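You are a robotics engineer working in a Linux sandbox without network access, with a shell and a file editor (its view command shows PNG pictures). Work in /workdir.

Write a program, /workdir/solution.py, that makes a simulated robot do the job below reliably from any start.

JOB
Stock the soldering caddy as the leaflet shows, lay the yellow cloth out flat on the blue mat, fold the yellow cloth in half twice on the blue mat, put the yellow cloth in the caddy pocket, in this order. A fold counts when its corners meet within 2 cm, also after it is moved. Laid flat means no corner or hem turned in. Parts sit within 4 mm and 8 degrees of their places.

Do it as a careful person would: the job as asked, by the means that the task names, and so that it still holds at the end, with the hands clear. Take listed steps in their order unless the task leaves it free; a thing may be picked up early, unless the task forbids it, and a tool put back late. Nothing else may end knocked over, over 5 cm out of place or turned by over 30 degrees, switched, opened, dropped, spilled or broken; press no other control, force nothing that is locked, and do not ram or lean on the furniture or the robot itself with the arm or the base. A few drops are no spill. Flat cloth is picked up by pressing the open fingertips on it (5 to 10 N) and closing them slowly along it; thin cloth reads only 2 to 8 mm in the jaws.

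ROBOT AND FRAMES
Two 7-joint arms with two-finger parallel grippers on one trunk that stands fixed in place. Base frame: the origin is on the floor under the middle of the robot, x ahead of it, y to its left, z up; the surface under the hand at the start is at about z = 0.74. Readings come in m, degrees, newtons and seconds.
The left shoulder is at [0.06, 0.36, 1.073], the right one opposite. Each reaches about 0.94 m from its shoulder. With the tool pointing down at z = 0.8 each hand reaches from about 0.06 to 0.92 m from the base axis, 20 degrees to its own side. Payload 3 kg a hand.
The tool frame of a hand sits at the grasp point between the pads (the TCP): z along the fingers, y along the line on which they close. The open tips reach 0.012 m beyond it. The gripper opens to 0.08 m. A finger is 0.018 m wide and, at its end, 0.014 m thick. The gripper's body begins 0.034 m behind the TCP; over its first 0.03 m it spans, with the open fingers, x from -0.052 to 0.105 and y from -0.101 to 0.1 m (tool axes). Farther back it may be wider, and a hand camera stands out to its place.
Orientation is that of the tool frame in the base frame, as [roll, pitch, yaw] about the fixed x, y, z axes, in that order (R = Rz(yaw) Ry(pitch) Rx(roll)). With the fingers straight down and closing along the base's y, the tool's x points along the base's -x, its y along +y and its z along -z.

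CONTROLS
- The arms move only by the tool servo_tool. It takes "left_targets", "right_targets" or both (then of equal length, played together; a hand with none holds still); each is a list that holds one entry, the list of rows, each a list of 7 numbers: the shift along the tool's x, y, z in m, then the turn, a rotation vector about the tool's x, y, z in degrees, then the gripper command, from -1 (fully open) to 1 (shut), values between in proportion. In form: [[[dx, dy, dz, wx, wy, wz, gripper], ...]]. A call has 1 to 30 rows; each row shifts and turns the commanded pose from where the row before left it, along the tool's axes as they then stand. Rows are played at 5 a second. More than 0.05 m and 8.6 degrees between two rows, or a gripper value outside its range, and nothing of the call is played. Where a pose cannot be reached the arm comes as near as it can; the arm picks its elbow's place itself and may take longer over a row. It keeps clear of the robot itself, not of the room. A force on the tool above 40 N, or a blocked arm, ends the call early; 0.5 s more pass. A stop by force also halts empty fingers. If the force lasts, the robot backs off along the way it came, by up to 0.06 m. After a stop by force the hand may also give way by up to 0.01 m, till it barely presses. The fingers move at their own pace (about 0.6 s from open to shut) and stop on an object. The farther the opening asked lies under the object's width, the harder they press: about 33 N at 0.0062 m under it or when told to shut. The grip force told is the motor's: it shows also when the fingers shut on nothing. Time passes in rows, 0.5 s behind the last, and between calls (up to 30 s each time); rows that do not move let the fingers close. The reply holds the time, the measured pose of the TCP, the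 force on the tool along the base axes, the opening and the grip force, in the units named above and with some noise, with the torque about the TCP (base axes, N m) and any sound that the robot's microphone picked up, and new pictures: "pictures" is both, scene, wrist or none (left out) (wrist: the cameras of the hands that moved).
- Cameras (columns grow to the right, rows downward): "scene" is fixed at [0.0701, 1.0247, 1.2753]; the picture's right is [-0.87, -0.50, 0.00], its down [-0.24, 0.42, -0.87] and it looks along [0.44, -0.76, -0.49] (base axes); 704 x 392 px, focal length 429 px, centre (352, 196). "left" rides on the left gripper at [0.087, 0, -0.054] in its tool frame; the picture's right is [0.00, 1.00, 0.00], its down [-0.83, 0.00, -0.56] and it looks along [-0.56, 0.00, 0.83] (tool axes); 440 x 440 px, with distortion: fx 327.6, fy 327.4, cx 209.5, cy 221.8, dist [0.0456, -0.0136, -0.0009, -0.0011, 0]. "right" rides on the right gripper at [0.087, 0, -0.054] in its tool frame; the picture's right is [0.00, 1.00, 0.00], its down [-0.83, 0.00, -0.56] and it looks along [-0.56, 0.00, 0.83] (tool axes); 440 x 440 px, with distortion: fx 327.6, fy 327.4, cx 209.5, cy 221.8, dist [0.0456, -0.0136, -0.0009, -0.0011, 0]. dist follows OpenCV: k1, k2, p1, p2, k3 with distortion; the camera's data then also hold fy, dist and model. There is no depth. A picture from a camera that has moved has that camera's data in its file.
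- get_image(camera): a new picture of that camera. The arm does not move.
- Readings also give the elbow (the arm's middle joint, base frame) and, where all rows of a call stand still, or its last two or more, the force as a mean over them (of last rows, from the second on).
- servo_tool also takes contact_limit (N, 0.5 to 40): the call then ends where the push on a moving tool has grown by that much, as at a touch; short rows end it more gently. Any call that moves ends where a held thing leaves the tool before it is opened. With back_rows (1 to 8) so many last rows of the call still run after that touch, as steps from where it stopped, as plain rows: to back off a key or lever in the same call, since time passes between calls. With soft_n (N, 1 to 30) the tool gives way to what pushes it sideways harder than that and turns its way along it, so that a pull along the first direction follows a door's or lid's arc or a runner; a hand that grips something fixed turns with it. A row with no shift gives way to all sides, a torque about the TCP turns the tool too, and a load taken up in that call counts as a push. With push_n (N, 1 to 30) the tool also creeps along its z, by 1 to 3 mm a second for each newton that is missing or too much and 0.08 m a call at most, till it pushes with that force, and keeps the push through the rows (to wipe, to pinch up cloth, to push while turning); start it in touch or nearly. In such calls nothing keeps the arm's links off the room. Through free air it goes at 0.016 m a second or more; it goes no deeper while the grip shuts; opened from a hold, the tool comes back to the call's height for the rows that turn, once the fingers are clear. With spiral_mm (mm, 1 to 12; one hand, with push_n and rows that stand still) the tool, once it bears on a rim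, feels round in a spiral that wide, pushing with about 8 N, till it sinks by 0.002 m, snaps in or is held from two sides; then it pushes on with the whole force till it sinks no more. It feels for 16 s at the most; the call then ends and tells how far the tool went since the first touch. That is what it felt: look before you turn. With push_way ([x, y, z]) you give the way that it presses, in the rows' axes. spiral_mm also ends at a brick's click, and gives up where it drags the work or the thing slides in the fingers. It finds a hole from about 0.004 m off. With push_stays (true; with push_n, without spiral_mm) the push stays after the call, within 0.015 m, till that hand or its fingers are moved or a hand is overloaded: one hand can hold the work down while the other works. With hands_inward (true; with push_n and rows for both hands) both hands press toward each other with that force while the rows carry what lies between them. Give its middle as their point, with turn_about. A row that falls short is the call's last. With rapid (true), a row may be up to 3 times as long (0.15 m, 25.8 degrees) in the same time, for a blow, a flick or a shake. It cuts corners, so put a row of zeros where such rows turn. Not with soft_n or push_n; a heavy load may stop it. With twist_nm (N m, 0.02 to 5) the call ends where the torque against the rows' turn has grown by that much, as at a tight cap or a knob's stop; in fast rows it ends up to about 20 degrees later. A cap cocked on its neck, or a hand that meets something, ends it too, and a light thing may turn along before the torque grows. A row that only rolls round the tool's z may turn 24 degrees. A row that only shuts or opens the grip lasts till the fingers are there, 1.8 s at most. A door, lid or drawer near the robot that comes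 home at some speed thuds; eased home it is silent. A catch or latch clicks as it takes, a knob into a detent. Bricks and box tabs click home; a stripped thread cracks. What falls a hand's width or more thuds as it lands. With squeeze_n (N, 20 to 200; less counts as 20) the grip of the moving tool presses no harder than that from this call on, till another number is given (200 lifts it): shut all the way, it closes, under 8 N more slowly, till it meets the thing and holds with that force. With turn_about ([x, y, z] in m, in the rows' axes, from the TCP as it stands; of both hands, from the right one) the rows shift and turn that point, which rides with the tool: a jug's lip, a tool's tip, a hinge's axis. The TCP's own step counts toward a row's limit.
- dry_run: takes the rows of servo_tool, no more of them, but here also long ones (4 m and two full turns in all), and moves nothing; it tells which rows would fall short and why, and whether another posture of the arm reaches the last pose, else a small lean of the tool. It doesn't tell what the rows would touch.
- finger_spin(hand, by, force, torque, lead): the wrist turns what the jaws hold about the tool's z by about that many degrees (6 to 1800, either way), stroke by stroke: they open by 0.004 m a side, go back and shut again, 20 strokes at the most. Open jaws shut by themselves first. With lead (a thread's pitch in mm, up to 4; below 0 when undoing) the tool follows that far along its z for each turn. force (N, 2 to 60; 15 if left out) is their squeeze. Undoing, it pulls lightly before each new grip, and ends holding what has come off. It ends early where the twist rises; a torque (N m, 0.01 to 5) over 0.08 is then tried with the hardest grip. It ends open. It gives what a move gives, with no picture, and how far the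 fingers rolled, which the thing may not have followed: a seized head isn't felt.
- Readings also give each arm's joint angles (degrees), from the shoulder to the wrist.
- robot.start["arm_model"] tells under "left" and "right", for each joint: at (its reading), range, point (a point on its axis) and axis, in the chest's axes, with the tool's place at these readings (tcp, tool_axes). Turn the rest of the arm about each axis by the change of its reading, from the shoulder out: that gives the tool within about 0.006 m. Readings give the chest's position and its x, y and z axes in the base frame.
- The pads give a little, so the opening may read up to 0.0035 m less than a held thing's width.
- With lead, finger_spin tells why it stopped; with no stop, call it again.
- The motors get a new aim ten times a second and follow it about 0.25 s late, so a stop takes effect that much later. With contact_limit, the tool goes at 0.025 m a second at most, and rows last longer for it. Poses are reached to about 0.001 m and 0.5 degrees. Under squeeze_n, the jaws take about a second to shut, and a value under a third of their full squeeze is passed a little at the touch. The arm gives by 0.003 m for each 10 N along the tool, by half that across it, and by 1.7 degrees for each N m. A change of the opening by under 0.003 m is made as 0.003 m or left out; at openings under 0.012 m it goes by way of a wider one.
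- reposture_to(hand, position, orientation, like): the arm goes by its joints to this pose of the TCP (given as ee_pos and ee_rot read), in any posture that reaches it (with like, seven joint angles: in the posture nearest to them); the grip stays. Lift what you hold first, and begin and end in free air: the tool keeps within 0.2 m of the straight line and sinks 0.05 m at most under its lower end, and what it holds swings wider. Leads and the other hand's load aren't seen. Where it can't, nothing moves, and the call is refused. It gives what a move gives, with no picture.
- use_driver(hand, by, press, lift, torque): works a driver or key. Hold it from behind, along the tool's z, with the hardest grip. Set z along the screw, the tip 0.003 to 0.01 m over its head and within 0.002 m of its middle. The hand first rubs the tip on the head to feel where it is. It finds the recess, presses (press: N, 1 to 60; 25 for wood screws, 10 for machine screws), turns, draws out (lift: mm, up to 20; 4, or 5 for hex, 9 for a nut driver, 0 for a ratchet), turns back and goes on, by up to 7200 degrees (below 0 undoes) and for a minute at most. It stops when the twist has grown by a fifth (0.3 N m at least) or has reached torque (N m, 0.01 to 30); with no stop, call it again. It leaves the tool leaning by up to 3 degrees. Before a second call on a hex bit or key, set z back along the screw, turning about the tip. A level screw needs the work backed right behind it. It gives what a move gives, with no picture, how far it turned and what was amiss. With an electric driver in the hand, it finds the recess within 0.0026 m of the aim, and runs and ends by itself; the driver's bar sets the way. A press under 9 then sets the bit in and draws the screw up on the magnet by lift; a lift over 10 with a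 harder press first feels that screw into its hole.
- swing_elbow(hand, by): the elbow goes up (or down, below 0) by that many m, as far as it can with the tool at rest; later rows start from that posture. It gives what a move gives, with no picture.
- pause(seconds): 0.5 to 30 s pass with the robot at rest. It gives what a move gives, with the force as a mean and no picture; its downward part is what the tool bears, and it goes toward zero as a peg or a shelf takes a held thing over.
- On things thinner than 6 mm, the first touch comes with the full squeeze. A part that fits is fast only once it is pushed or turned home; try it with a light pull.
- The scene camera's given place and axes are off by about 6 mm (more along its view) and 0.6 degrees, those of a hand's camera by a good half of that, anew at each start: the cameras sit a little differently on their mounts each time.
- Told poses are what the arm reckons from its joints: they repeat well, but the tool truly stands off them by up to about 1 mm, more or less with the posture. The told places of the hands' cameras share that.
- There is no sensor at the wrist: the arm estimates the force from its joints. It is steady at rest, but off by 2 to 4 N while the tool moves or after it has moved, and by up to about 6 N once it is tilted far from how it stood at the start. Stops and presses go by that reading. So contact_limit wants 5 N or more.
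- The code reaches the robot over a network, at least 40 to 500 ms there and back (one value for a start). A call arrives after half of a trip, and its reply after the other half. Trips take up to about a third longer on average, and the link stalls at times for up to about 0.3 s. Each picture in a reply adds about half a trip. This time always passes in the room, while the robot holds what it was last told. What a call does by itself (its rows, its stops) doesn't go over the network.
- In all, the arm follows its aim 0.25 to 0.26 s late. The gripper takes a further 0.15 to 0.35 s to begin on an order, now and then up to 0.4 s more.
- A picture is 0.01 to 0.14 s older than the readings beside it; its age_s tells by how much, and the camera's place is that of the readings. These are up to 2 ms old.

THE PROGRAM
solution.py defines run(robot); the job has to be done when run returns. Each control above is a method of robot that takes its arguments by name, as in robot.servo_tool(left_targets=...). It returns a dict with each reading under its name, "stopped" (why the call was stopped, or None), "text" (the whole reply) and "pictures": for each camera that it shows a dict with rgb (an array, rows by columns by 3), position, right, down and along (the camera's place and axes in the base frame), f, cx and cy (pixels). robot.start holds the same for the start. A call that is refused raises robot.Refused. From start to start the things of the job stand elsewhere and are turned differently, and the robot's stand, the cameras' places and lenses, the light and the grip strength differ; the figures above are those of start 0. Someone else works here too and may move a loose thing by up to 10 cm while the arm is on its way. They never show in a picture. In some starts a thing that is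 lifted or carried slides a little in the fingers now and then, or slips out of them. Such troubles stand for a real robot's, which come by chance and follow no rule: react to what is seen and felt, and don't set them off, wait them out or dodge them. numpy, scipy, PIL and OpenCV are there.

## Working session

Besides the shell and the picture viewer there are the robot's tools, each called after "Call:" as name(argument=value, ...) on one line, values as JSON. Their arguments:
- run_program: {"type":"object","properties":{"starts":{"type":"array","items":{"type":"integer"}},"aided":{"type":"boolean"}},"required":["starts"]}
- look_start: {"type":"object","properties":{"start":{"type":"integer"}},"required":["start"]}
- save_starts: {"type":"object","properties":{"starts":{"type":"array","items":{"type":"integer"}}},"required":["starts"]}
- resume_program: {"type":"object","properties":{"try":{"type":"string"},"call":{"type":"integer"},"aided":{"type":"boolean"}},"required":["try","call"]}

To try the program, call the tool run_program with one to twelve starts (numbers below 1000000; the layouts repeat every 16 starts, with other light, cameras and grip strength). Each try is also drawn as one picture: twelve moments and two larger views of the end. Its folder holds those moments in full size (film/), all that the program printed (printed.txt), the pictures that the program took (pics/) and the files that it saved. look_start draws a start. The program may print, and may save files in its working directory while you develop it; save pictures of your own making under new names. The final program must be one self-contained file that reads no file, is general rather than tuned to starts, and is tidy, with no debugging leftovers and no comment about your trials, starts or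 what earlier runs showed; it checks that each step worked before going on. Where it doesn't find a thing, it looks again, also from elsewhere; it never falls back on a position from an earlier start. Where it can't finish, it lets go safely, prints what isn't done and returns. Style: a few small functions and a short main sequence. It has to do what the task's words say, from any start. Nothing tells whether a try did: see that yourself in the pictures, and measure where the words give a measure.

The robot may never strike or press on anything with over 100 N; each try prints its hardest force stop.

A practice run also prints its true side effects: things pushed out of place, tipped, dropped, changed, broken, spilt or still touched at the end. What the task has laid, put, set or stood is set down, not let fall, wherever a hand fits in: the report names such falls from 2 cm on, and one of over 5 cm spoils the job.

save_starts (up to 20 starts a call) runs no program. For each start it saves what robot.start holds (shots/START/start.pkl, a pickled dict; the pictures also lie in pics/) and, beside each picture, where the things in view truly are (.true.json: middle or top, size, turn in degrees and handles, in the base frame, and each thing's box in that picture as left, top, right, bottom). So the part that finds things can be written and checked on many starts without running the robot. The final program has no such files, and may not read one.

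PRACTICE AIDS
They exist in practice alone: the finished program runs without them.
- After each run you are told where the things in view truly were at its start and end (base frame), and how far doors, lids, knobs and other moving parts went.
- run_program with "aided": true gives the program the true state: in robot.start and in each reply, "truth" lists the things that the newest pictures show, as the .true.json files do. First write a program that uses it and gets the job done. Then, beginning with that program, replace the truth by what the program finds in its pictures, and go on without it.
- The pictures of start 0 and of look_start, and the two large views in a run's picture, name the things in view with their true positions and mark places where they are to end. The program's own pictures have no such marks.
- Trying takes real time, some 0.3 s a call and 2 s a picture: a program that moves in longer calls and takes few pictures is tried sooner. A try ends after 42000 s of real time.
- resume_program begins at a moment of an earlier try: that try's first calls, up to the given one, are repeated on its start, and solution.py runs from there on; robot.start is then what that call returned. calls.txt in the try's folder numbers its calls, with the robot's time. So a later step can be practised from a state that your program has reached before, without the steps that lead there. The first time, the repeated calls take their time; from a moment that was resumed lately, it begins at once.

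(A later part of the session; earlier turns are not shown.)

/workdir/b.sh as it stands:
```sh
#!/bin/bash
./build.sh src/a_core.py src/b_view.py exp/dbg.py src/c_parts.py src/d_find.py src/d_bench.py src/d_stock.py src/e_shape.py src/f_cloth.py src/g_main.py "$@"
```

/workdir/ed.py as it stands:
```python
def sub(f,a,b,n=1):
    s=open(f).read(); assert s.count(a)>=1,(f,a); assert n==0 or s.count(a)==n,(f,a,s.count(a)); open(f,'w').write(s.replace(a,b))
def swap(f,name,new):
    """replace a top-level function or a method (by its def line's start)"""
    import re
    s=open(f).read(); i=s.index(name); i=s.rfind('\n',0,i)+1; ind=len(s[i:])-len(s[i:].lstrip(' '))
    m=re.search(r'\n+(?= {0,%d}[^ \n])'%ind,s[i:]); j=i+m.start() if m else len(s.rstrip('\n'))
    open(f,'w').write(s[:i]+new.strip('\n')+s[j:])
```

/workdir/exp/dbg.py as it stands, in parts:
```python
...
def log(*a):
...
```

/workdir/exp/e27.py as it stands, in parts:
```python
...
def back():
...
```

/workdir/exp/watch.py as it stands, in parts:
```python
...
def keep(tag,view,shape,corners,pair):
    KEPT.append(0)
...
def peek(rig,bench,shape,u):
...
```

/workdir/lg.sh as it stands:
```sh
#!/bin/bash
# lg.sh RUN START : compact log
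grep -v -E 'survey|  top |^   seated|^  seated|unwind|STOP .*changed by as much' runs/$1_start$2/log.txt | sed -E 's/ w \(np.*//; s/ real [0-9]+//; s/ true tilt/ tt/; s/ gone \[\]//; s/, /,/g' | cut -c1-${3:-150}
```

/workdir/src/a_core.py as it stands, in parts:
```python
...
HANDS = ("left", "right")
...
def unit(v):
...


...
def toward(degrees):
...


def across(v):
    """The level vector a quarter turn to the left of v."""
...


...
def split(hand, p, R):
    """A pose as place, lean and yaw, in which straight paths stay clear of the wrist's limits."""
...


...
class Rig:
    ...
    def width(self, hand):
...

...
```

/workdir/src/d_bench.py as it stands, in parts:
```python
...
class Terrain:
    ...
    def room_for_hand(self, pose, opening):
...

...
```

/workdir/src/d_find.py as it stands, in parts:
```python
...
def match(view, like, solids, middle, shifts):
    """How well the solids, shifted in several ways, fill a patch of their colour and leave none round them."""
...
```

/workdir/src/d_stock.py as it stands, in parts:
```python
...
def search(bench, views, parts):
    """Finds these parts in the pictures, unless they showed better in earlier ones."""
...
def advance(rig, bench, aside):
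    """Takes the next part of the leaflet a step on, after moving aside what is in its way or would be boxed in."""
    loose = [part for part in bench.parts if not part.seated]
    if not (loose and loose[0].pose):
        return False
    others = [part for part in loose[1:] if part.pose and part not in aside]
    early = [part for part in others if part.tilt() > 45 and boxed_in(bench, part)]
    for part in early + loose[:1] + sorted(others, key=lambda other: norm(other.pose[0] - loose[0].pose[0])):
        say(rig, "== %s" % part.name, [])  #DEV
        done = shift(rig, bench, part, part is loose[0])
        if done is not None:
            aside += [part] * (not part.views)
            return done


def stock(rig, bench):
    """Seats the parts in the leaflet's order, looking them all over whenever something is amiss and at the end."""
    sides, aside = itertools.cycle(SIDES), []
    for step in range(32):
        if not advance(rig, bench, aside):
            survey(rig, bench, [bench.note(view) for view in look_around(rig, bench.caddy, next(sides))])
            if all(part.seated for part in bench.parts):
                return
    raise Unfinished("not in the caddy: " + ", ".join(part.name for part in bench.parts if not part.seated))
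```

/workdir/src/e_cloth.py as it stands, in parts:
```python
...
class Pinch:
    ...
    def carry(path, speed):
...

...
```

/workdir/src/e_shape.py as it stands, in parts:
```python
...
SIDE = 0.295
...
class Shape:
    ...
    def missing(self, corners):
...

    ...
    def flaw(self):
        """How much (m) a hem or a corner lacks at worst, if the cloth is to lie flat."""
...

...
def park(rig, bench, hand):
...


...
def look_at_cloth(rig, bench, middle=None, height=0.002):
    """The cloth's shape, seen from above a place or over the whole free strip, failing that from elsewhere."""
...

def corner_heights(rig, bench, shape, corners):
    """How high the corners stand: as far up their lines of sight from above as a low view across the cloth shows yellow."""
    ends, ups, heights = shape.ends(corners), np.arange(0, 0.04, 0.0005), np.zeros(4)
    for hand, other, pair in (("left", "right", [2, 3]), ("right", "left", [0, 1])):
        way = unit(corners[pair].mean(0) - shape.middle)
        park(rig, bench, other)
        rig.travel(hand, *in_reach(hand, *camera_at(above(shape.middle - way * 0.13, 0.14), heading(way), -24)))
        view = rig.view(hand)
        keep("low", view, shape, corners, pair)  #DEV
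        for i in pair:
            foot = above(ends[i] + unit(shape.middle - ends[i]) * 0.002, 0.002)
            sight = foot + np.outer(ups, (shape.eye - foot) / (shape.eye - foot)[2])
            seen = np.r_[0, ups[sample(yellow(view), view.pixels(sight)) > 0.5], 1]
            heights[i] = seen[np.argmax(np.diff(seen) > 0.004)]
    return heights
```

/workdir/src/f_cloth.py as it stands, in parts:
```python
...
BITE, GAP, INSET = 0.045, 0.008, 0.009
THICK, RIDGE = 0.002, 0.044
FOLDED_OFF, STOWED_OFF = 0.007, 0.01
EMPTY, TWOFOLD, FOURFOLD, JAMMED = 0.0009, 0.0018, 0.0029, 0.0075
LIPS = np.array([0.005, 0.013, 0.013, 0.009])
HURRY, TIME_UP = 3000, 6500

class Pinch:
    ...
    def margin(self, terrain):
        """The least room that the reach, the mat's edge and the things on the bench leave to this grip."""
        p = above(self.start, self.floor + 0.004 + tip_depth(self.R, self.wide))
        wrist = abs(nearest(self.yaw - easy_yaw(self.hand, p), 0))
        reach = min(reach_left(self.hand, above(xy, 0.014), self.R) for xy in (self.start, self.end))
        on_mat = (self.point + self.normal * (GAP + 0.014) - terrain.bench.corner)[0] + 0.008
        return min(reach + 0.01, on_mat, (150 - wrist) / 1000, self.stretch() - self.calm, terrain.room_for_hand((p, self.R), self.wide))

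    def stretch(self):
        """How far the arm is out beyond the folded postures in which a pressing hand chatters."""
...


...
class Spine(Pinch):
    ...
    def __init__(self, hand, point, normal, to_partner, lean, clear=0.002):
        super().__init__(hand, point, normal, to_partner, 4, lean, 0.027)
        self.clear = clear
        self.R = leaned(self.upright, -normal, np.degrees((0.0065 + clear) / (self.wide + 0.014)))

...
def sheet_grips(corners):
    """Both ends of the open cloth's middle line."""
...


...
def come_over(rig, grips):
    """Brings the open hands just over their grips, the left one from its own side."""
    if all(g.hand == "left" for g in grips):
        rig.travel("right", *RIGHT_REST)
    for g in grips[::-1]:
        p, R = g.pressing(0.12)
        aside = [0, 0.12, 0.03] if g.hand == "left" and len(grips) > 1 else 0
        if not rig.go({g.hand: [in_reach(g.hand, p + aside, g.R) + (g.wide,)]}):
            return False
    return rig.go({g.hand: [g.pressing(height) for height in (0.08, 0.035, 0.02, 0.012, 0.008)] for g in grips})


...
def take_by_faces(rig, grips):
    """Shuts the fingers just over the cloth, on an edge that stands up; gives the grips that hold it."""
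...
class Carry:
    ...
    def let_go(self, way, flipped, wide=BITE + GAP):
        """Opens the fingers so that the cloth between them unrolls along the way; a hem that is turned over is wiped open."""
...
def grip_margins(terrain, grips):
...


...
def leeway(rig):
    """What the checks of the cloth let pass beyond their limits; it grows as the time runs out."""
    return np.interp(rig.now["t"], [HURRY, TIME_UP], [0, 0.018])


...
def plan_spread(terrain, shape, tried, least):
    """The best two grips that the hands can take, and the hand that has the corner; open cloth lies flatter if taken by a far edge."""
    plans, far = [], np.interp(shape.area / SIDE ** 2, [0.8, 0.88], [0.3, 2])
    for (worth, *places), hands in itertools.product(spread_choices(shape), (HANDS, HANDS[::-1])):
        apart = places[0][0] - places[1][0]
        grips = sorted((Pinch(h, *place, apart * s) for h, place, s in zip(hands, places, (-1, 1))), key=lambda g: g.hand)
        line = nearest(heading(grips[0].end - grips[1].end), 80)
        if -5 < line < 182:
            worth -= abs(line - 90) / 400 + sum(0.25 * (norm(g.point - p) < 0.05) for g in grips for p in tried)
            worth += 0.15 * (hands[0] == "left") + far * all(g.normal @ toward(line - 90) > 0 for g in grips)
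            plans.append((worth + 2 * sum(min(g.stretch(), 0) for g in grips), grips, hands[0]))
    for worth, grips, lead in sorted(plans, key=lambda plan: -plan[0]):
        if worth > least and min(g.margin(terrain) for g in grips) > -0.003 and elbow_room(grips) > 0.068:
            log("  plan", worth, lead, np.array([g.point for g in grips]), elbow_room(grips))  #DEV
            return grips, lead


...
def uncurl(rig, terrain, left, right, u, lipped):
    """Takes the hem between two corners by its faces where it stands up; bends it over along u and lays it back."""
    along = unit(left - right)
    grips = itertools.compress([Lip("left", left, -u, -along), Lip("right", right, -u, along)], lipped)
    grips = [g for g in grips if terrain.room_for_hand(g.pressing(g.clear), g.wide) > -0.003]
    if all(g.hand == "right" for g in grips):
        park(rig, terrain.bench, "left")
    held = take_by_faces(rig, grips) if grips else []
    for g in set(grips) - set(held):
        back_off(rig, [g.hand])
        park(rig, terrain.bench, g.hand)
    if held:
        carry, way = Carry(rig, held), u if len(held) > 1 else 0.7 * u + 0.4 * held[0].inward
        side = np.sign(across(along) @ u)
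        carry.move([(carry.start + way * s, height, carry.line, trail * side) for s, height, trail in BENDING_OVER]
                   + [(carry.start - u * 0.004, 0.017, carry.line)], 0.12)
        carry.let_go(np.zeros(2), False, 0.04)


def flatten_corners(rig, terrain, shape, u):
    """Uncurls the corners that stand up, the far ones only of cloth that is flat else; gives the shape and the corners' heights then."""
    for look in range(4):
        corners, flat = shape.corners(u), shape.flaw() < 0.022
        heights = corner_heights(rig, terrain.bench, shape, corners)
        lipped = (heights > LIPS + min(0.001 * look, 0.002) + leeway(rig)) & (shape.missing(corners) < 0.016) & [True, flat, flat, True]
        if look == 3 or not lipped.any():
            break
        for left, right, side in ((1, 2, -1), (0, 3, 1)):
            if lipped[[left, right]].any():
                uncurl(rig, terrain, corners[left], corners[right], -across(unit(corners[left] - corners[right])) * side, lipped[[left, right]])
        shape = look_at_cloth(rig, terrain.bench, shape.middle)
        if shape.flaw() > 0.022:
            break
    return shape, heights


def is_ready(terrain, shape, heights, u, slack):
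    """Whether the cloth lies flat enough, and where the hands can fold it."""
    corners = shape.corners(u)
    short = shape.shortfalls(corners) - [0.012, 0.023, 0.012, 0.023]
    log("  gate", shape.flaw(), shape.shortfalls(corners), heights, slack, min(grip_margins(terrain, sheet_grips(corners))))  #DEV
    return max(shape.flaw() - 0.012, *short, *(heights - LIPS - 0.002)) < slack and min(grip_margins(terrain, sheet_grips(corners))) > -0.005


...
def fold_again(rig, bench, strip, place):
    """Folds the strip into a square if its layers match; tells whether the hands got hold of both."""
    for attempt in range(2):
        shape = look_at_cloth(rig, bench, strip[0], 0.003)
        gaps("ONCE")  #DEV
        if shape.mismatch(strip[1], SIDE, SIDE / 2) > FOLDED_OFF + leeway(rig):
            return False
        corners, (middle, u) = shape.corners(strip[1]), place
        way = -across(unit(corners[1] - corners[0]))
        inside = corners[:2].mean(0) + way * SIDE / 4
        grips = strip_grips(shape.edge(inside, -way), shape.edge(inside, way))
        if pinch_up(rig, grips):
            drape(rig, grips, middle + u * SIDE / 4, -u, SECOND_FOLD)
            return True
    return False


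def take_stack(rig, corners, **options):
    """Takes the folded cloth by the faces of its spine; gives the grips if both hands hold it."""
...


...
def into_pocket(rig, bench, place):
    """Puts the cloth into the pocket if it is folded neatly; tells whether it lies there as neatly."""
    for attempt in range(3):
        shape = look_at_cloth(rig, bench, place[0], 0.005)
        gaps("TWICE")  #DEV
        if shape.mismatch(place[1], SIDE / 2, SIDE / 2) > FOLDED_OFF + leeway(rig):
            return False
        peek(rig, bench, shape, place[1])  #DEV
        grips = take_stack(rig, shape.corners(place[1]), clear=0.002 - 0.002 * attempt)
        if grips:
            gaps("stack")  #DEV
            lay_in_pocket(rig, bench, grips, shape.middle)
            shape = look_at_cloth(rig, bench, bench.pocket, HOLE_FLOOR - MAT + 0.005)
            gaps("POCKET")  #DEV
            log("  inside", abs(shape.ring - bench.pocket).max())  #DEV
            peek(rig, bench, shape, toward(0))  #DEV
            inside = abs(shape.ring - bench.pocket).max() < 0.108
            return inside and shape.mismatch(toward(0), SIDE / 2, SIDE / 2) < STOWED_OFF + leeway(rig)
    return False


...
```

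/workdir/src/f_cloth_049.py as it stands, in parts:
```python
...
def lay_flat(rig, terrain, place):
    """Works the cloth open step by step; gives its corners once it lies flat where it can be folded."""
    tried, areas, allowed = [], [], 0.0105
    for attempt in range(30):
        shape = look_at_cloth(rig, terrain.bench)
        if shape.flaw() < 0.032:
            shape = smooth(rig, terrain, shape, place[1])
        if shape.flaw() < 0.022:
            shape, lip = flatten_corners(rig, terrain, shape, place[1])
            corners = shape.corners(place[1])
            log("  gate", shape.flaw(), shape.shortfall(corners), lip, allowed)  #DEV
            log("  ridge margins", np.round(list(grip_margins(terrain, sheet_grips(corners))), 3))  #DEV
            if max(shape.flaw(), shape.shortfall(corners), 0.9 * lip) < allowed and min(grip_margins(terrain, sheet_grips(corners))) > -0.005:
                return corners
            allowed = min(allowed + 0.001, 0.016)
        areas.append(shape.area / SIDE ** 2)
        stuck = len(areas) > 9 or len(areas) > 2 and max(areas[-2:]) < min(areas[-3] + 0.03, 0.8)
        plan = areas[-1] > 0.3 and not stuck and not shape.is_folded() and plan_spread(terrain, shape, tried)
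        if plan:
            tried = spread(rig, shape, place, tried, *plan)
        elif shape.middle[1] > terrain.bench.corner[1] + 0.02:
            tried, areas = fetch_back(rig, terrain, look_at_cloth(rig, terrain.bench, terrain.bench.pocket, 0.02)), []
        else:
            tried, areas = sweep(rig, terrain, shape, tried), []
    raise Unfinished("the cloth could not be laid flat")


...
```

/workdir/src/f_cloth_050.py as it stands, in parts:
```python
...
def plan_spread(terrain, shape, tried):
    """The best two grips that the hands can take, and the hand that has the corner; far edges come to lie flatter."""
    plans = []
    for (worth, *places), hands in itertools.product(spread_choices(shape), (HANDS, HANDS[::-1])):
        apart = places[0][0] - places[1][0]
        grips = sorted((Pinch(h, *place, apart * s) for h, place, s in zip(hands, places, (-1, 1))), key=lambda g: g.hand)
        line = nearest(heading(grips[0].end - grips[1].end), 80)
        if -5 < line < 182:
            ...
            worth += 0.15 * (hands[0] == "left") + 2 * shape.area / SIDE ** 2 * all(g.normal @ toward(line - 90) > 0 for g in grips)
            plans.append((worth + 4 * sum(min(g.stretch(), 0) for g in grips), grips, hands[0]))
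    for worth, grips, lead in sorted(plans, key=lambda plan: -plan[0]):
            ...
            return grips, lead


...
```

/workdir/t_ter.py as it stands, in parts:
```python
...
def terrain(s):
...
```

```bash
cd /workdir && ./lg.sh 051 780 | cut -c1-210 | awk 'NR>20' | grep -v "^  *[a-z]* [a-z]* *\(seen\|survey\)" | head -120; sed -n 105,152p src/d_stock.py
```

```text
== swab box t 129.5
  plan swab box 5.15 94 127 pick [0.604,0.58,0.807,0.0,-0.0,-60.0] 0.0640 put [0.563,0.174,0.821,0.0,-0.0,0.024] 0.1300 w [0.042,0.054]
   swab box again 0.89 moved [-1.7  0.7  0. ] at [0.603,0.581,0.778] tilt 0 err [-0.2,-0.3,0.0] tt 0
  gripped 0.0420 t 140.4 | l [0.6017,0.5808,0.8072] F [-0.3,-1.0,1.0] w 0.0413
  STOP 143.6 stopped in row 11 (left hand): the held thing left the tool; the commanded pose is now the
  in hand 0.00 foot [0.0,0.0,0.0] turn [0.0,0.0,0.0] w 0.0219
   swab box held at [0.57,0.237,0.905] tilt 0 err [37.5,-89.1,142.5] tt 90
  FURTHER ['cleaner bottle']
== swab box t 179.2
   swab box again 0.81 moved [-0.2 -0.2  0. ] at [0.533,0.326,0.762] tilt 90 err [-0.3,-0.0,0.0] tt 90
== cleaner bottle t 184.9
  plan cleaner bottle 5.34 445 200 pick [0.518,0.394,0.816,-0.0,-0.0,0.0] 0.1868 put [0.604,0.62,0.806,-0.0,0.0,0.0] 0.0372 w [0.04,0.052]
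   cleaner bottle again 0.59 moved [ 0.  -0.5  0. ] at [0.518,0.394,0.796] tilt 0 err [-0.4,-0.1,0.0] tt 0
  gripped 0.0400 t 197.5 | l [0.5173,0.3947,0.8152] F [-1.2,-1.5,0.4] w 0.0392
  STOP 199.1 stopped in row 4 (left hand): the held thing left the tool; the commanded pose is now the 
  in hand 0.00 foot [0.0,0.0,0.0] turn [0.0,0.0,0.0] w 0.0249
   cleaner bottle held at [0.522,0.408,0.915] tilt 0 err [4.7,14.1,118.7] tt 0
== swab box t 209.8
   swab box again 0.84 moved [ 0.  -0.3  0. ] at [0.533,0.326,0.762] tilt 90 err [-0.3,-0.0,0.0] tt 90
== paste jar t 220.7
  plan paste jar 5.00 57 213 pick [0.454,0.368,0.785,0.0,0.0,-15.0] 0.0048 put [0.604,0.54,0.775,-0.0,0.0,-15.0] 0.0379 w [0.034,0.046]
   paste jar again 0.74 moved [-0.  -0.1  0. ] at [0.454,0.368,0.772] tilt 0 err [-0.3,0.0,0.0] tt 0
  gripped 0.0340 t 232.7 | l [0.4545,0.3685,0.7852] F [-0.4,0.6,0.8] w 0.0335
  in hand 0.54 foot [0.3,-1.1,-1.4] turn [0.0,-0.3,-0.0] w 0.0335
   paste jar held at [0.605,0.54,0.813] tilt 0 err [0.8,-0.0,-0.1] tt 0
  down 0.0030 t 240.6 | l [0.6041,0.5394,0.775] F [-0.4,0.3,0.9] w 0.0335
== swab box t 244.7
   swab box again 0.82 moved [-0.1 -0.1  0. ] at [0.533,0.326,0.762] tilt 90 err [-0.4,-0.1,0.0] tt 90
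== tinner pot t 247.2
   tinner pot again 0.65 moved [-0.2 -0.2  0.5] at [0.448,0.439,0.761] tilt 14 err [-0.3,0.0,-1.9] tt 16
  plan tinner pot 4.98 161 206 pick [0.448,0.441,0.769,-14.009,0.482,-76.97] 0.0180 put [0.604,0.62,0.766,0.0,0.0,-76.89] 0.0320 w [0.045,0.057]
   tinner pot again 0.70 moved [ 0.4 -0.2  0.3] at [0.448,0.439,0.761] tilt 15 err [0.1,-0.1,-1.6] tt 16
  gripped 0.0450 t 264.9 | l [0.4482,0.4413,0.7704] F [-0.7,1.6,0.9] w 0.045
  in hand 0.43 foot [-0.8,-2.9,0.2] turn [0.1,-0.5,0.0] w 0.045
   tinner pot held at [0.605,0.62,0.807] tilt 0 err [-0.1,0.7,-1.9] tt 3
  down 0.0024 t 273.0 | l [0.6036,0.6197,0.7654] F [-0.1,-1.5,0.4] w 0.0445
== swab box t 276.6
   swab box again 0.85 moved [0.1 0.  0. ] at [0.533,0.326,0.762] tilt 90 err [-0.4,-0.1,0.0] tt 90
== braid box t 279.6
  plan braid box 5.24 72 202 pick [0.391,0.32,0.793,-0.0,-0.0,0.547] 0.0326 put [0.524,0.58,0.783,-0.0,-0.0,-0.0] 0.0490 w [0.048,0.06]
   braid box again 0.67 moved [-0.3 -0.3 -1.4] at [0.391,0.32,0.775] tilt 1 err [-0.0,-0.2,-1.4] tt 0
  gripped 0.0480 t 292.8 | l [0.3912,0.3202,0.7918] F [0.4,-2.2,0.8] w 0.0472
  in hand 0.55 foot [1.2,-0.4,-0.8] turn [0.0,-0.1,-0.0] w 0.0472
   braid box held at [0.525,0.579,0.816] tilt 0 err [0.3,0.1,-1.6] tt 1
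  down 0.0017 t 303.5 | l [0.5247,0.5797,0.7817] F [0.5,-2.0,2.5] w 0.0472
== swab box t 307.1
   swab box again 0.85 moved [-0.  0.  0.] at [0.533,0.326,0.762] tilt 90 err [-0.4,-0.1,0.0] tt 90
== solder tube t 309.7
  plan solder tube 4.97 622 211 pick [0.338,0.251,0.809,0.0,0.0,-90.0] 0.1223 put [0.544,0.48,0.809,0.0,0.0,-90.0] 0.0460 w [0.02,0.032]
   solder tube again 0.55 moved [-0. -0.  0.] at [0.338,0.251,0.779] tilt 0 err [-0.6,0.4,0.0] tt 0
  gripped 0.0200 t 323.1 | l [0.3387,0.2514,0.809] F [-0.4,-0.8,2.3] w 0.02
  in hand 0.64 foot [-0.9,0.4,3.8] turn [0.0,2.5,0.0] w 0.02
   solder tube held at [0.545,0.481,0.829] tilt 0 err [0.1,0.6,0.2] tt 0
  down 0.0025 t 331.1 | l [0.5439,0.4804,0.8085] F [-0.3,-1.8,0.5] w 0.02
== swab box t 334.8
   swab box again 0.80 moved [ 0. -0.  0.] at [0.533,0.326,0.762] tilt 90 err [-0.4,-0.1,0.0] tt 90
== mask bottle t 338.1
   mask bottle again 0.82 moved [ 0.2 -0.3  0. ] at [0.302,0.367,0.752] tilt 90 err [-1.0,-0.8,-0.0] tt 90
  plan mask bottle 4.64 57 203 pick [0.299,0.367,0.759,0.051,30.0,-0.097] 0.0430 put [0.422,0.498,0.759,-14.956,26.006,29.903] 0.0092 w [0.024,0.036]
   mask bottle again 0.90 moved [0.2 0.2 0. ] at [0.302,0.367,0.752] tilt 90 err [-0.8,-0.6,-0.0] tt 90
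  gripped 0.0240 t 355.1 | l [0.2996,0.3672,0.7588] F [-2.1,-1.3,0.5] w 0.023
  in hand 0.79 foot [0.7,-0.2,-1.5] turn [0.1,0.7,-0.1] w 0.023
   mask bottle held at [0.425,0.501,0.802] tilt 90 err [-0.6,0.6,-0.1] tt 90
  down 0.0031 t 364.6 | l [0.4226,0.4988,0.759] F [-1.7,-0.7,0.9] w 0.023
== swab box t 368.4
   swab box again 0.83 moved [-0.  -0.1  0. ] at [0.533,0.326,0.762] tilt 90 err [-0.4,-0.2,0.0] tt 90
  FURTHER ['cleaner bottle']
== swab box t 402.3
   swab box again 0.80 moved [-0.1 -0.4  0. ] at [0.533,0.326,0.762] tilt 90 err [-0.4,-0.2,0.0] tt 90
  FURTHER ['cleaner bottle']
== swab box t 443.2
   swab box again 0.81 moved [ 0.  -0.3  0. ] at [0.533,0.326,0.762] tilt 90 err [-0.3,-0.2,0.0] tt 90
  FURTHER ['cleaner bottle']
== swab box t 480.3
   swab box again 0.83 moved [-0.3 -0.2  0. ] at [0.533,0.326,0.762] tilt 90 err [-0.4,-0.3,0.0] tt 90
  FURTHER ['cleaner bottle']
== swab box t 520.0
   swab box again 0.83 moved [ 0.1 -0.2  0. ] at [0.533,0.326,0.762] tilt 90 err [-0.5,0.0,0.0] tt 90
  FURTHER ['cleaner bottle']
== swab box t 566.1
   swab box again 0.84 moved [-0.1 -0.1  0. ] at [0.533,0.326,0.762] tilt 90 err [-0.4,-0.3,0.0] tt 90
  FURTHER ['cleaner bottle','tinner pot']
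== swab box t 605.7
   swab box again 0.79 moved [-0.2 -0.1  0. ] at [0.533,0.326,0.762] tilt 90 err [-0.5,-0.1,0.0] tt 90
== swab box t 626.2
   swab box again 0.80 moved [ 0.1 -0.4  0. ] at [0.533,0.326,0.762] tilt 90 err [-0.3,-0.1,0.0] tt 90
  FURTHER ['cleaner bottle']
== swab box t 675.5
   swab box again 0.79 moved [-0.1 -0.2  0. ] at [0.533,0.326,0.762] tilt 90 err [-0.3,-0.2,0.0] tt 90
  FURTHER ['cleaner bottle']
== swab box t 713.6
   swab box again 0.82 moved [-0.  -0.3  0. ] at [0.533,0.326,0.762] tilt 90 err [-0.4,-0.3,0.0] tt 90
  FURTHER ['cleaner bottle']
== swab box t 755.1
   swab box again 0.82 moved [-0.1 -0.4  0. ] at [0.532,0.326,0.762] tilt 90 err [-0.5,-0.2,0.0] tt 90
  FURTHER ['cleaner bottle']
== swab box t 798.6
   swab box again 0.81 moved [-0.2 -0.5  0. ] at [0.533,0.326,0.762] tilt 90 err [-0.3,-0.4,0.0] tt 90
  dry left hand would fall short: row 12,13,14 (row 12: joint 5,6 at its end (1 is at the shoulder); short by 0.053 m and 26.0 degrees; another postur
  dry left hand would fall short: row 12,13,14 (row 12: joint 5,6 at its end (1 is at the shoulder); short by 0.014 m and 7.0 degrees; another posture
  plan swab box 2.68 74 110 pick [0.496,0.333,0.769,-8.933,-44.104,-191.45] 0.0030 put [0.484,0.487,0.815,-45.0,0.0,-90.0] 0.0074 w [0.042,0.054]
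   swab box again 0.88 moved [-0.   0.7  0. ] at [0.533,0.326,0.762] tilt 90 err [-0.4,0.4,0.0] tt 90
  gripped 0.0420 t 828.0 | l [0.4961,0.3336,0.7695] F [-0.4,-2.6,1.4] w 0.0409
  in hand 0.58 foot [-0.6,-0.6,-0.9] turn [-0.0,1.7,-0.0] w 0.0407
   swab box held at [0.485,0.48,0.828] tilt 0 err [-0.1,0.7,0.3] tt 1
  down 0.0036 t 838.2 | l [0.4846,0.4877,0.8156] F [-1.7,1.9,1.2] w 0.0407
== swab box t 841.6
  plan swab box 4.97 47 63 pick [0.484,0.48,0.815,0.0,-0.0,-90.0] 0.0090 put [0.563,0.174,0.829,0.0,-0.0,0.024] 0.1443 w [0.042,0.054]
   swab box again 0.89 moved [-0.6 -0.6  0. ] at [0.484,0.479,0.778] tilt 0 err [-0.2,-0.6,0.0] tt 0
  gripped 0.0420 t 855.3 | l [0.4844,0.4796,0.8153] F [-1.0,-0.6,-0.6] w 0.041
  in hand 0.66 foot [0.3,-0.4,-1.7] turn [-0.1,-0.1,0.0] w 0.0408
   swab box held at [0.562,0.174,0.842] tilt 0 err [0.4,0.1,1.0] tt 0
  hole [-0.2,0.0,0.0]
  down 0.0024 t 864.1 | l [0.5629,0.1734,0.8293] F [0.0,0.2,0.6] w 0.0408
  FURTHER ['tinner pot']
== cleaner bottle t 897.1
  plan cleaner bottle 5.33 421 202 pick [0.518,0.394,0.816,-0.0,0.0,-75.0] 0.0562 put [0.563,0.236,0.819,0.0,0.0,-74.976] 0.0254 w [0.04,0.052]
   cleaner bottle again 0.70 moved [-0.3 -0.   0. ] at [0.518,0.394,0.796] tilt 0 err [-0.3,0.0,0.0] tt 0
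  gripped 0.0400 t 912.3 | l [0.5179,0.394,0.8163] F [-0.7,-1.9,2.9] w 0.0385
  in hand 0.01 foot [-0.0,1.9,-1.0] turn [-0.0,1.5,0.0] w 0.0385

SIDES = (70, -50, -170), (40, -30, -120), (10, -80, -160)
SLACK, TIGHT = 0.012, 0.005
CRUISE = 0.195


def ease(terrain, pose, opening):
    """How comfortably the left hand comes down to a pose; below 0 it can't."""
    (p, R), high = pose, (above(pose[0], CRUISE), pose[1])
    reach = min(reach_left("left", *pose), reach_left("left", *high)) if R[2, 2] < -0.47 else -1
    folded = norm((p - 0.21 * R[:, 2] - SHOULDER["left"])[:2]) < 0.4
    room = terrain.room_for_hand(pose, opening) if reach > -0.052 * folded else 0
    if room < 0.0005 or not terrain.bench.under_shelf(high):
        return -9
    wrist = min(150 - abs(split("left", p, R)[5] - easy_yaw("left", p - 0.21 * R[:, 2])), 2 * (wrist_bend("left", *high) - 20))
    return -9 if wrist < 0 else 1 + 150 * min(room, 0.007) + 8 * min(reach, 0.03) + min(wrist, 50) / 200 - np.arccos(min(-R[2, 2], 1)) / 1.6


def grips_on(part, pose):
    """The tool poses that hold a part, each with the width held and a worth; a short one that lies may be held by its ends."""
    p, R = pose
    if not part.is_box and R[2, 2] < 0.999:
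        R = R @ turn(UP, heading(R[2]))
    depths = {min(depth, part.shoulder) for depth in (0.001, 0.009, 0.018, 0.03)}
    pitches = {side * pitch for side in (1, -1) for pitch in (0, 15, 30, 35, 40, 45, 60, 75, 90, 105, 120)}
    for spin, pitch, depth in itertools.product(range(0, 360, 90 if part.is_box else 15), pitches, depths):
        q, S = compose((p, R), (UP * (part.shoulder - depth), tool(spin, pitch)))
        width = part.size[0 if spin % 180 else 1]
        if S[2, 2] < -0.47 and abs(S[2, 1]) < 0.3:
            lowest = p[2] - part.depth(R) + 0.004 + tip_depth(S, width + SLACK)
            for rise in (0, 0.0045)[:1 + (q[2] < lowest)]:
                yield (np.r_[q[:2], max(q[2], lowest + rise)], S), width, 0.3 * (depth > 0.005) - 5 * depth - abs(S[2, 1]) - 100 * rise
    for side, pitch in itertools.product((90, -90), (0, 20, -20)):
        if abs(R[2, 2]) < 0.3 and part.size[2] < 0.066:
            S = tool(heading(R[:, 2]) + side, pitch)
            yield (p + UP * max(0.004 + tip_depth(S, part.size[2] + SLACK) - part.depth(R), 0), S), part.size[2], -1


def picks(bench, part, others):
    """The grips that the hand can get to between other solids, the best first: worth, tool pose, width held and opening."""
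    found, terrain = [], Terrain(bench, others + [0.88 * solid + 0.12 * part.pose[0] for solid in part.at()])
    for pose, width, worth in grips_on(part, part.pose):
        for slack, loss in ((SLACK, 0), (TIGHT, 0.6)):
            comfort = ease(terrain, pose, width + slack)
            if comfort > 0:
                found.append((worth + comfort - loss, pose, width, width + slack))
                break
    return sorted(found, key=lambda pick: -pick[0])
```

```bash
cd /workdir && cp src/f_cloth.py src/f_cloth_051.py && cp src/d_stock.py src/d_stock_051.py && cp src/e_shape.py src/e_shape_051.py && cat > /tmp/e.py <<'E'
from ed import *
f='src/d_stock.py'
sub(f,"""            aside += [part] * (not part.views)
            return done
""","""            aside += [part] * (not part.views)
            return done
    aside.clear()
""")
sub(f,"    for step in range(32):\n","    while rig.now[\"t\"] < STOCKING_TIME:\n")
sub(f,"CRUISE = 0.195\n","CRUISE = 0.195\nSTOCKING_TIME = 2500\n")
f='src/f_cloth.py'
sub(f,"self.stretch() - self.calm, terrain.room_for_hand((p, self.R), self.wide))","self.stretch() - self.calm, room)")
sub(f,"""        return min(reach + 0.01, on_mat,""","""        room = terrain.room_for_hand((p, self.R), self.wide) - 0.005
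        return min(reach + 0.01, on_mat,""")
sub(f,"g.wide) > -0.003]","g.wide) > 0.002]")
sub(f,"min(grip_margins(terrain, sheet_grips(corners))) > -0.005","min(grip_margins(terrain, sheet_grips(corners))) > -0.004")
sub(f,"for height in (0.08, 0.035, 0.02, 0.012, 0.008)]","for height in (0.08, 0.065, 0.035, 0.02, 0.012, 0.008)]")
sub(f,"worth + 2 * sum(min(g.stretch(), 0)","worth + 4 * sum(min(g.stretch(), 0)")
sub(f,"inside = corners[:2].mean(0) + way * SIDE / 4\n","inside = corners[:2].mean(0) + way * SIDE / 4 + across(way) * STAGGER / 4\n")
sub(f,"THICK, RIDGE = 0.002, 0.044\n","THICK, RIDGE, STAGGER = 0.002, 0.044, 0.01\n")
sub(f,"        self.clear = clear\n","        self.clear, self.least = clear, FOURFOLD + 0.0003 if hand == \"left\" else EMPTY\n")
sub(f,"""bends it over along u and lays it back.\"\"\"""","""bends it over along u and lays it back; tells if it was plain.\"\"\"""")
sub(f,"""    held = take_by_faces(rig, grips) if grips else []
""","""    held = take_by_faces(rig, grips) if grips else []
    plain = sum(rig.width(g.hand) < PLAIN for g in held) == sum(lipped)
""")
sub(f,"""        carry.let_go(np.zeros(2), False, 0.04)
""","""        carry.let_go(np.zeros(2), False, 0.04)
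    return plain
""")
sub(f,"EMPTY, TWOFOLD, FOURFOLD, JAMMED = 0.0009, 0.0018, 0.0029, 0.0075","EMPTY, TWOFOLD, PLAIN, FOURFOLD, JAMMED = 0.0009, 0.0018, 0.00205, 0.0029, 0.0075")
swap(f,'def flatten_corners(','''def flatten_corners(rig, terrain, shape, u):
    """Uncurls the corners that stand up, the far ones only of cloth that is flat else; gives the shape and the corners' heights then."""
    aims = np.ones(4)
    for look in range(4):
        corners, flat = shape.corners(u), shape.flaw() < 0.022
        heights = corner_heights(rig, terrain.bench, shape, corners)
        lipped = (heights > LIPS + min(0.001 * look, 0.002) + leeway(rig)) & (shape.missing(corners) < 0.016) & [True, flat, flat, True]
        if look == 3 or not lipped.any() or (heights > aims)[lipped].any():
            break
        for ends, side in (([1, 2], -1), ([0, 3], 1)):
            plain = not lipped[ends].any() or uncurl(rig, terrain, *corners[ends], -across(unit(corners[ends[0]] - corners[ends[1]])) * side, lipped[ends])
            aims[ends] = heights[ends] + (0.005 if plain else -0.002)
        shape = look_at_cloth(rig, terrain.bench, shape.middle)
        if shape.flaw() > 0.022:
            break
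    return shape, heights
''')
sub(f,"""        peek(rig, bench, shape, place[1])  #DEV
        grips = take_stack(rig, shape.corners(place[1]), clear""","""        corners = shape.corners(place[1])
        if corner_heights(rig, bench, shape, corners, ["right"])[1] > OPEN_CORNER + leeway(rig):
            return False
        grips = take_stack(rig, corners, clear""")
sub(f,"            peek(rig, bench, shape, toward(0))  #DEV\n","")
sub(f,"FOLDED_OFF, STOWED_OFF = 0.007, 0.01","FOLDED_OFF, STOWED_OFF, OPEN_CORNER = 0.007, 0.01, 0.0165")
sub(f,"HURRY, TIME_UP = 3000, 6500","HURRY, TIME_UP = 3500, 7000")
sub(f,"    return np.interp(rig.now[\"t\"], [HURRY, TIME_UP], [0, 0.018])","    return 0.018 * np.interp(rig.now[\"t\"], [HURRY, TIME_UP], [0, 1]) ** 2")
f='src/e_shape.py'
sub(f,"def corner_heights(rig, bench, shape, corners):","def corner_heights(rig, bench, shape, corners, hands=HANDS):")
sub(f,"""    for hand, other, pair in (("left", "right", [2, 3]), ("right", "left", [0, 1])):
        way = unit(corners[pair].mean(0) - shape.middle)
        park(rig, bench, other)
""","""    for hand in hands:
        other, pair = ("right", [2, 3]) if hand == "left" else ("left", [0, 1])
        way = unit(corners[pair].mean(0) - shape.middle)
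        park(rig, bench, other)
""")
sub(f,"""        keep("low", view, shape, corners, pair)  #DEV\n""","")
E
PYTHONPATH=. python3 /tmp/e.py; grep -h "  place" runs/051_start78[0-6]/log.txt | cut -c1-260 | head -12; cat t_place.py | head -20; cat src/b_view.py | sed -n 1,116p | grep -n "RIGHT_REST\|def " 
```

```text
  place [0.2, -0.21] 15.0 [0.014, 0.174, 0.021, 0.284, 0.065, 0.014, 0.439, 0.318, 0.205, 0.022, 0.078, 0.233, 0.126, 0.173, 0.174, 0.238, 0.171, 0.267, 0.211, 0.298, 0.377]
  place [0.26, -0.24] 33.0 [0.033, 0.054, 0.012, 0.48, 0.056, 0.217, 0.014, 0.014, 0.149, 0.247, 0.101, 0.318, 0.082, 0.172, 0.191, 0.152, 0.301, 0.365]
  place [0.21, -0.21] 57.0 [0.031, 0.018, 0.075, 0.083, 0.101, 0.075, 0.052, 0.177, 0.017, 0.27, 0.296, 0.715, 0.124, 0.066, 0.285, 0.202, 0.619, 0.07, 0.116, 0.285, 0.108, 0.128, 0.044, 0.139, 0.288, 0.056, 0.076, 0.024, 0.159, 0.29, 0.024, 0.052]
  place [0.25, -0.2] 30.0 [0.085, 0.446, 0.229, 0.044, 0.09, 0.066, 0.176, 0.183, 0.075, 0.048, 0.1, 0.162, 0.232, 0.075, 0.132, 0.152]
  place [0.2, -0.195] 5.0 [0.023, 0.207, 0.033, 0.285, 0.053, 0.024, 0.498, 0.349, 0.234, 0.025, 0.08, 0.227, 0.142, 0.219, 0.106, 0.304, 0.104, 0.235, 0.262, 0.396, 0.358]
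  place [0.24, -0.25] 33.0 [0.028, 0.052, 0.021, 0.51, 0.084, 0.214, 0.025, 0.04, 0.126, 0.279, 0.097, 0.338, 0.068, 0.143, 0.162, 0.147, 0.405, 0.341]
  place [0.17, -0.2] 55.0 [0.02, 0.02, 0.072, 0.09, 0.101, 0.072, 0.055, 0.173, 0.019, 0.268, 0.436, 0.801, 0.12, 0.067, 0.285, 0.336, 0.708, 0.065, 0.115, 0.285, 0.198, 0.156, 0.039, 0.138, 0.287, 0.198, 0.1, 0.019, 0.158, 0.29, 0.215, 0.076]
  place [0.27, -0.18] 20.0 [0.071, 0.457, 0.265, 0.044, 0.079, 0.082, 0.094, 0.125, 0.075, 0.062, 0.213, 0.14, 0.262, 0.075, 0.048, 0.184]
  place [0.26, -0.205] 12.0 [0.025, 0.179, 0.02, 0.285, 0.059, 0.02, 0.452, 0.323, 0.214, 0.02, 0.055, 0.236, 0.126, 0.186, 0.15, 0.241, 0.155, 0.261, 0.218, 0.246, 0.356]
  place [0.295, -0.23] 17.0 [0.061, 0.022, 0.017, 0.511, 0.071, 0.154, 0.019, 0.036, 0.192, 0.181, 0.163, 0.222, 0.152, 0.131, 0.219, 0.202, 0.232, 0.31]
  place [0.27, -0.2] 55.0 [0.023, 0.02, 0.072, 0.091, 0.101, 0.072, 0.055, 0.173, 0.02, 0.268, 0.252, 0.635, 0.12, 0.067, 0.285, 0.157, 0.53, 0.065, 0.116, 0.285, 0.112, 0.156, 0.039, 0.138, 0.287, 0.103, 0.083, 0.019, 0.158, 0.29, 0.097, 0.048]
  place [0.27, -0.18] 20.0 [0.071, 0.4, 0.167, 0.044, 0.118, 0.086, 0.176, 0.225, 0.075, 0.059, 0.294, 0.2, 0.173, 0.075, 0.048, 0.192]
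from t_ter import *
S.log=lambda *a: print('  ',a[1].round(3),round(a[2]),int(a[3].min()*1000),np.argsort(a[3])[:2].tolist(),end='')
ims=[]
for s in STARTS:
    t0=terrain(s); b=t0.bench
    ter=S.Terrain(b,b.solids(),10); print(s%16,b.corner.round(2),end='')
    a=S.best_place(ter,range(0,31,5),S.flat_margins); r=S.best_place(ter,range(35,66,5),functools.partial(S.strip_margins,flat=a)); k=S.best_place(ter,range(0,41,10),S.stack_margins,.27); print()
    im=cv2.applyColorMap(np.uint8(np.clip((ter.heights-.74)*2000,0,255)),cv2.COLORMAP_JET)
    for p,col,w in ((a,(255,255,255),(1,1)),(r,(0,255,0),(1,.5)),(k,(0,255,255),(.5,.5))): cv2.polylines(im,[np.int32(b.cells(S.corners_of(*p,S.SIDE*w[0],S.SIDE*w[1]))[:,::-1])],True,col)
    im=im[::-1,::-1][20:340,330:].copy(); cv2.putText(im,str(s%16),(5,300),0,.8,(255,255,255),2); ims.append(im)
cv2.imwrite('v/m.png',np.vstack([np.hstack(ims[i:i+4]) for i in (0,4,8)]))
6:    def __init__(self, shot, mount, fingers=()):
13:    def aim(self, mount):
18:    def pixels(self, points):
28:    def on_level(self, pixels, z):
33:    def scale(self, point):
37:    def covered_by(self, solids, wider=0):
45:def camera_at(place, yaw=0.0, pitch=34.0):
51:def sample(image, pixels, outside=0.0):
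58:def blurred(mask, sigma):
62:def yellow(view):
67:def blue(view):
72:def outline(view, solids):
90:def edges(view, inside, solids, reach):
109:def misfit(view, points, pixels, normals, weights):
113:def best_fit(misfits, x, reach):
```

```bash
cd /workdir && cat > t_cyc.py <<'E'
import sys,re,glob,numpy as np
for run in sys.argv[1:]:
  for f in sorted(glob.glob(f'runs/{run}_start*/log.txt')):
    t=0; out=''; on=False
    for l in open(f):
        m=re.search(r' t (\d+\.\d)',l) or re.match(r'  (?:STOP|SHORT) (\d+\.\d)',l)
        if m: t=int(float(m[1]))
        if l.startswith('END stock'): on=True; out+='[%d] '%t
        if not on: continue
        if l.startswith('state'): out+='%d'%min(99,round(100*float(l.split('open ')[1].split()[0])))
        elif l.startswith('  plan'): out+='p '
        elif l.startswith('  sweep'): out+='s '
        elif l.startswith('  fetch'): out+='f '
        elif l.startswith('  PINCH FAILED'): out+='x'
        elif l.startswith('lip grip 1'): out+='u'
        elif l.startswith('  wipe'): out+='w'
        elif l.startswith('  gate'): out+='g'
        elif l.startswith('AIM'): out+='[%d]'%t
        elif l.startswith(('ONCE','TWICE','POCKET')): g=eval(re.search(r'gaps (\[.*?\])',l)[1]); out+=' %s%d'%(l[0],g[1 if l[0]=='O' else -1])
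        elif l.startswith('RESULT'): out+=('+' if 'True' in l else '-')+'[%d] '%t
    print(f[14:17],out)
E
python3 t_cyc.py 051
```

```text
777 [401] 2626s 50p 65p x65p x65s 38p 52p 43p 62p 93wuuugp 98uuugp 99ug[1237] O6 T46-[1321] 29s 30s 33p 64p 75p 83p 82p 92wuuugp 96wuuuugp 99uug[2192] O14x O1246s 39p 46s 31s 43p 37s x37s 46p 78p 83p 83p 69p 71s 40p 58p 76p 88wwugp 95uuuugp 
779 [387] 2020s 28s 35p 77p 69p 69s 39p 56s 57p 54p 72p 85p 97ugp 96uuugp 95ugp 87wuug[1483] O11 T19 P18-[1611] 26f 36p 52p 81p 99wuuug[2039] O8 T43-[2133] 26s 26s 29s 30s 37p x36p 36s 33p 88wuuugp 96gp 98ug[2819] O2151s 39p 47p 80p 65p 91wuuugp 
780 [1196] 2929s 42p 63p 99ug[1415] O10 T17-[1502] 27s 39p 41p 38p 42s 38p 35p 64p 87uuugp 93uugp 95gp 96uuugp 96uuugp 96uug[2875] O13 T30-[2956] 26s 39p 64p 96ug[3188] O11 T17 P21+[3303] 
781 [340] 2727s 35p 63p 43s 27s 25s 40p 38s 36p 58p 57p 67s 47p 62p x62p x62p x62s 49p 54p 74p 79p 85p 83p 96wuuugp 94wug[1568] O9 T20 P16+[1681] 26f 35p 43p 91wgp 95uuugp 98g[2156] O9 T19 P16+[2275] 
783 [381] 3131s 42p 52p 63p 99uug[691] O6 T16 P14+[797] 26f 37p 67p 99ug[1015] O11 T15 P13+[1128] 25f 40p 44p 62p 93uuugp 99wuug[1674] O8 T21 P17-[1784] 26f 38p 57p 98ug[2005] O11 T21 P21+[2123] 26f 37p 56p 87ugp 87p 95uuuuuugp 97wwgp 99ug[2824] O10 T22-[2902] 26s 43p 72p 99ug[3103] O10 T16 P13+[3211] 
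784 [471] 3232p 42p 46p 42p 48s 32p 30s 42p 67p 97ugp 98uuugp x98wuuug[1401] O14 T32 P20+[1522] 26f 39p 68p 28s 42s 34p 71p 94uugp 95wgp x96wgp x96wgp x96wgp x96wgp 93uug[2938] O28x O28x50s 39p 77p 86p x86p x
785 [391] 2828s 41p 65p x65p 99uug[680] O6 T20-[778] 26s 41p 75p 98uug[1058] O10 T19 P62-[1181] 28f 36p 67p 97uuugp 99wugp 99uuugp 98wugp 99uugp 98wugp 96uuug[2509] O23 T31 P16+[2635] 
786 [439] 2929s 39p 75p x75p x75p 69p x69p x69s 41p 81p 98ug[877] O12 T16 P12+[1011] 26f 36p 40p 36p x36s 49p 76p 33s 41p 72p 94uuugp 99ug[1767] O12 T16 P14+[1901] 26f 37p 75p 97wwgp 99ug[2240] O7 T17 P16+[2380] 
788 [491] 3232p 48p 84p 82p x78p 84ugp x81p 82p 95wuuuugp 35s 31s 50p 64p 73p 76p 72p 58s 41p 60p 97g[1745] O12 T18 P10+[1892] 26f 34s 28s 36p 90wgp 94ug[2245] O4433p 48s 30s 28s 40p x38s 30s 38p 75p 74p 88wugp 96wg[2871] O5x O5x48s 38p 95wgp 97ug[3240] O12 T14 P14+[3367] 
789 [323] 2727s 27s 26s 26s 42p 60s 56p 38s 34p 72p x69p 35s 25s 31p 50p 55p 69p 79p 71p 92uuugp 96uuug[1413] O15x O1446s 37p 26s 39p 77p 96wgp 88gp 97wuuugp 98wugp 98wugp 98wuuug[2504] O21 T34 P31+[2621] 
790 [371] 2424s 35p 53p 80p 67s 62p x61p x59s 31p 46p 46p x47s 42p 82p x80p 66s 42p 58p 55p 74p x74p x67s 38p 37p 50p 50p 48s 39p 80p 95wuuugp 98wuuuugp x97uuugp x98uuuugp 63p 97uuugp 99ug[2626] O20 T42 P106-[2747] 30f 32p 34p 19s 36p 37p 67p 94wuuugp 
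792 [412] 2525s 39p 67p x68p 92gp 99uuugp 78p 92ugp x95gp x94gp x94gs 34p 58p 59p 56p 58p 60p 83wgp 93uug[1722] O16 T22 P23+[1844] 26f 38p 49p 84p 99gp 99wug[2222] O6 T21 P17+[2349] 
```

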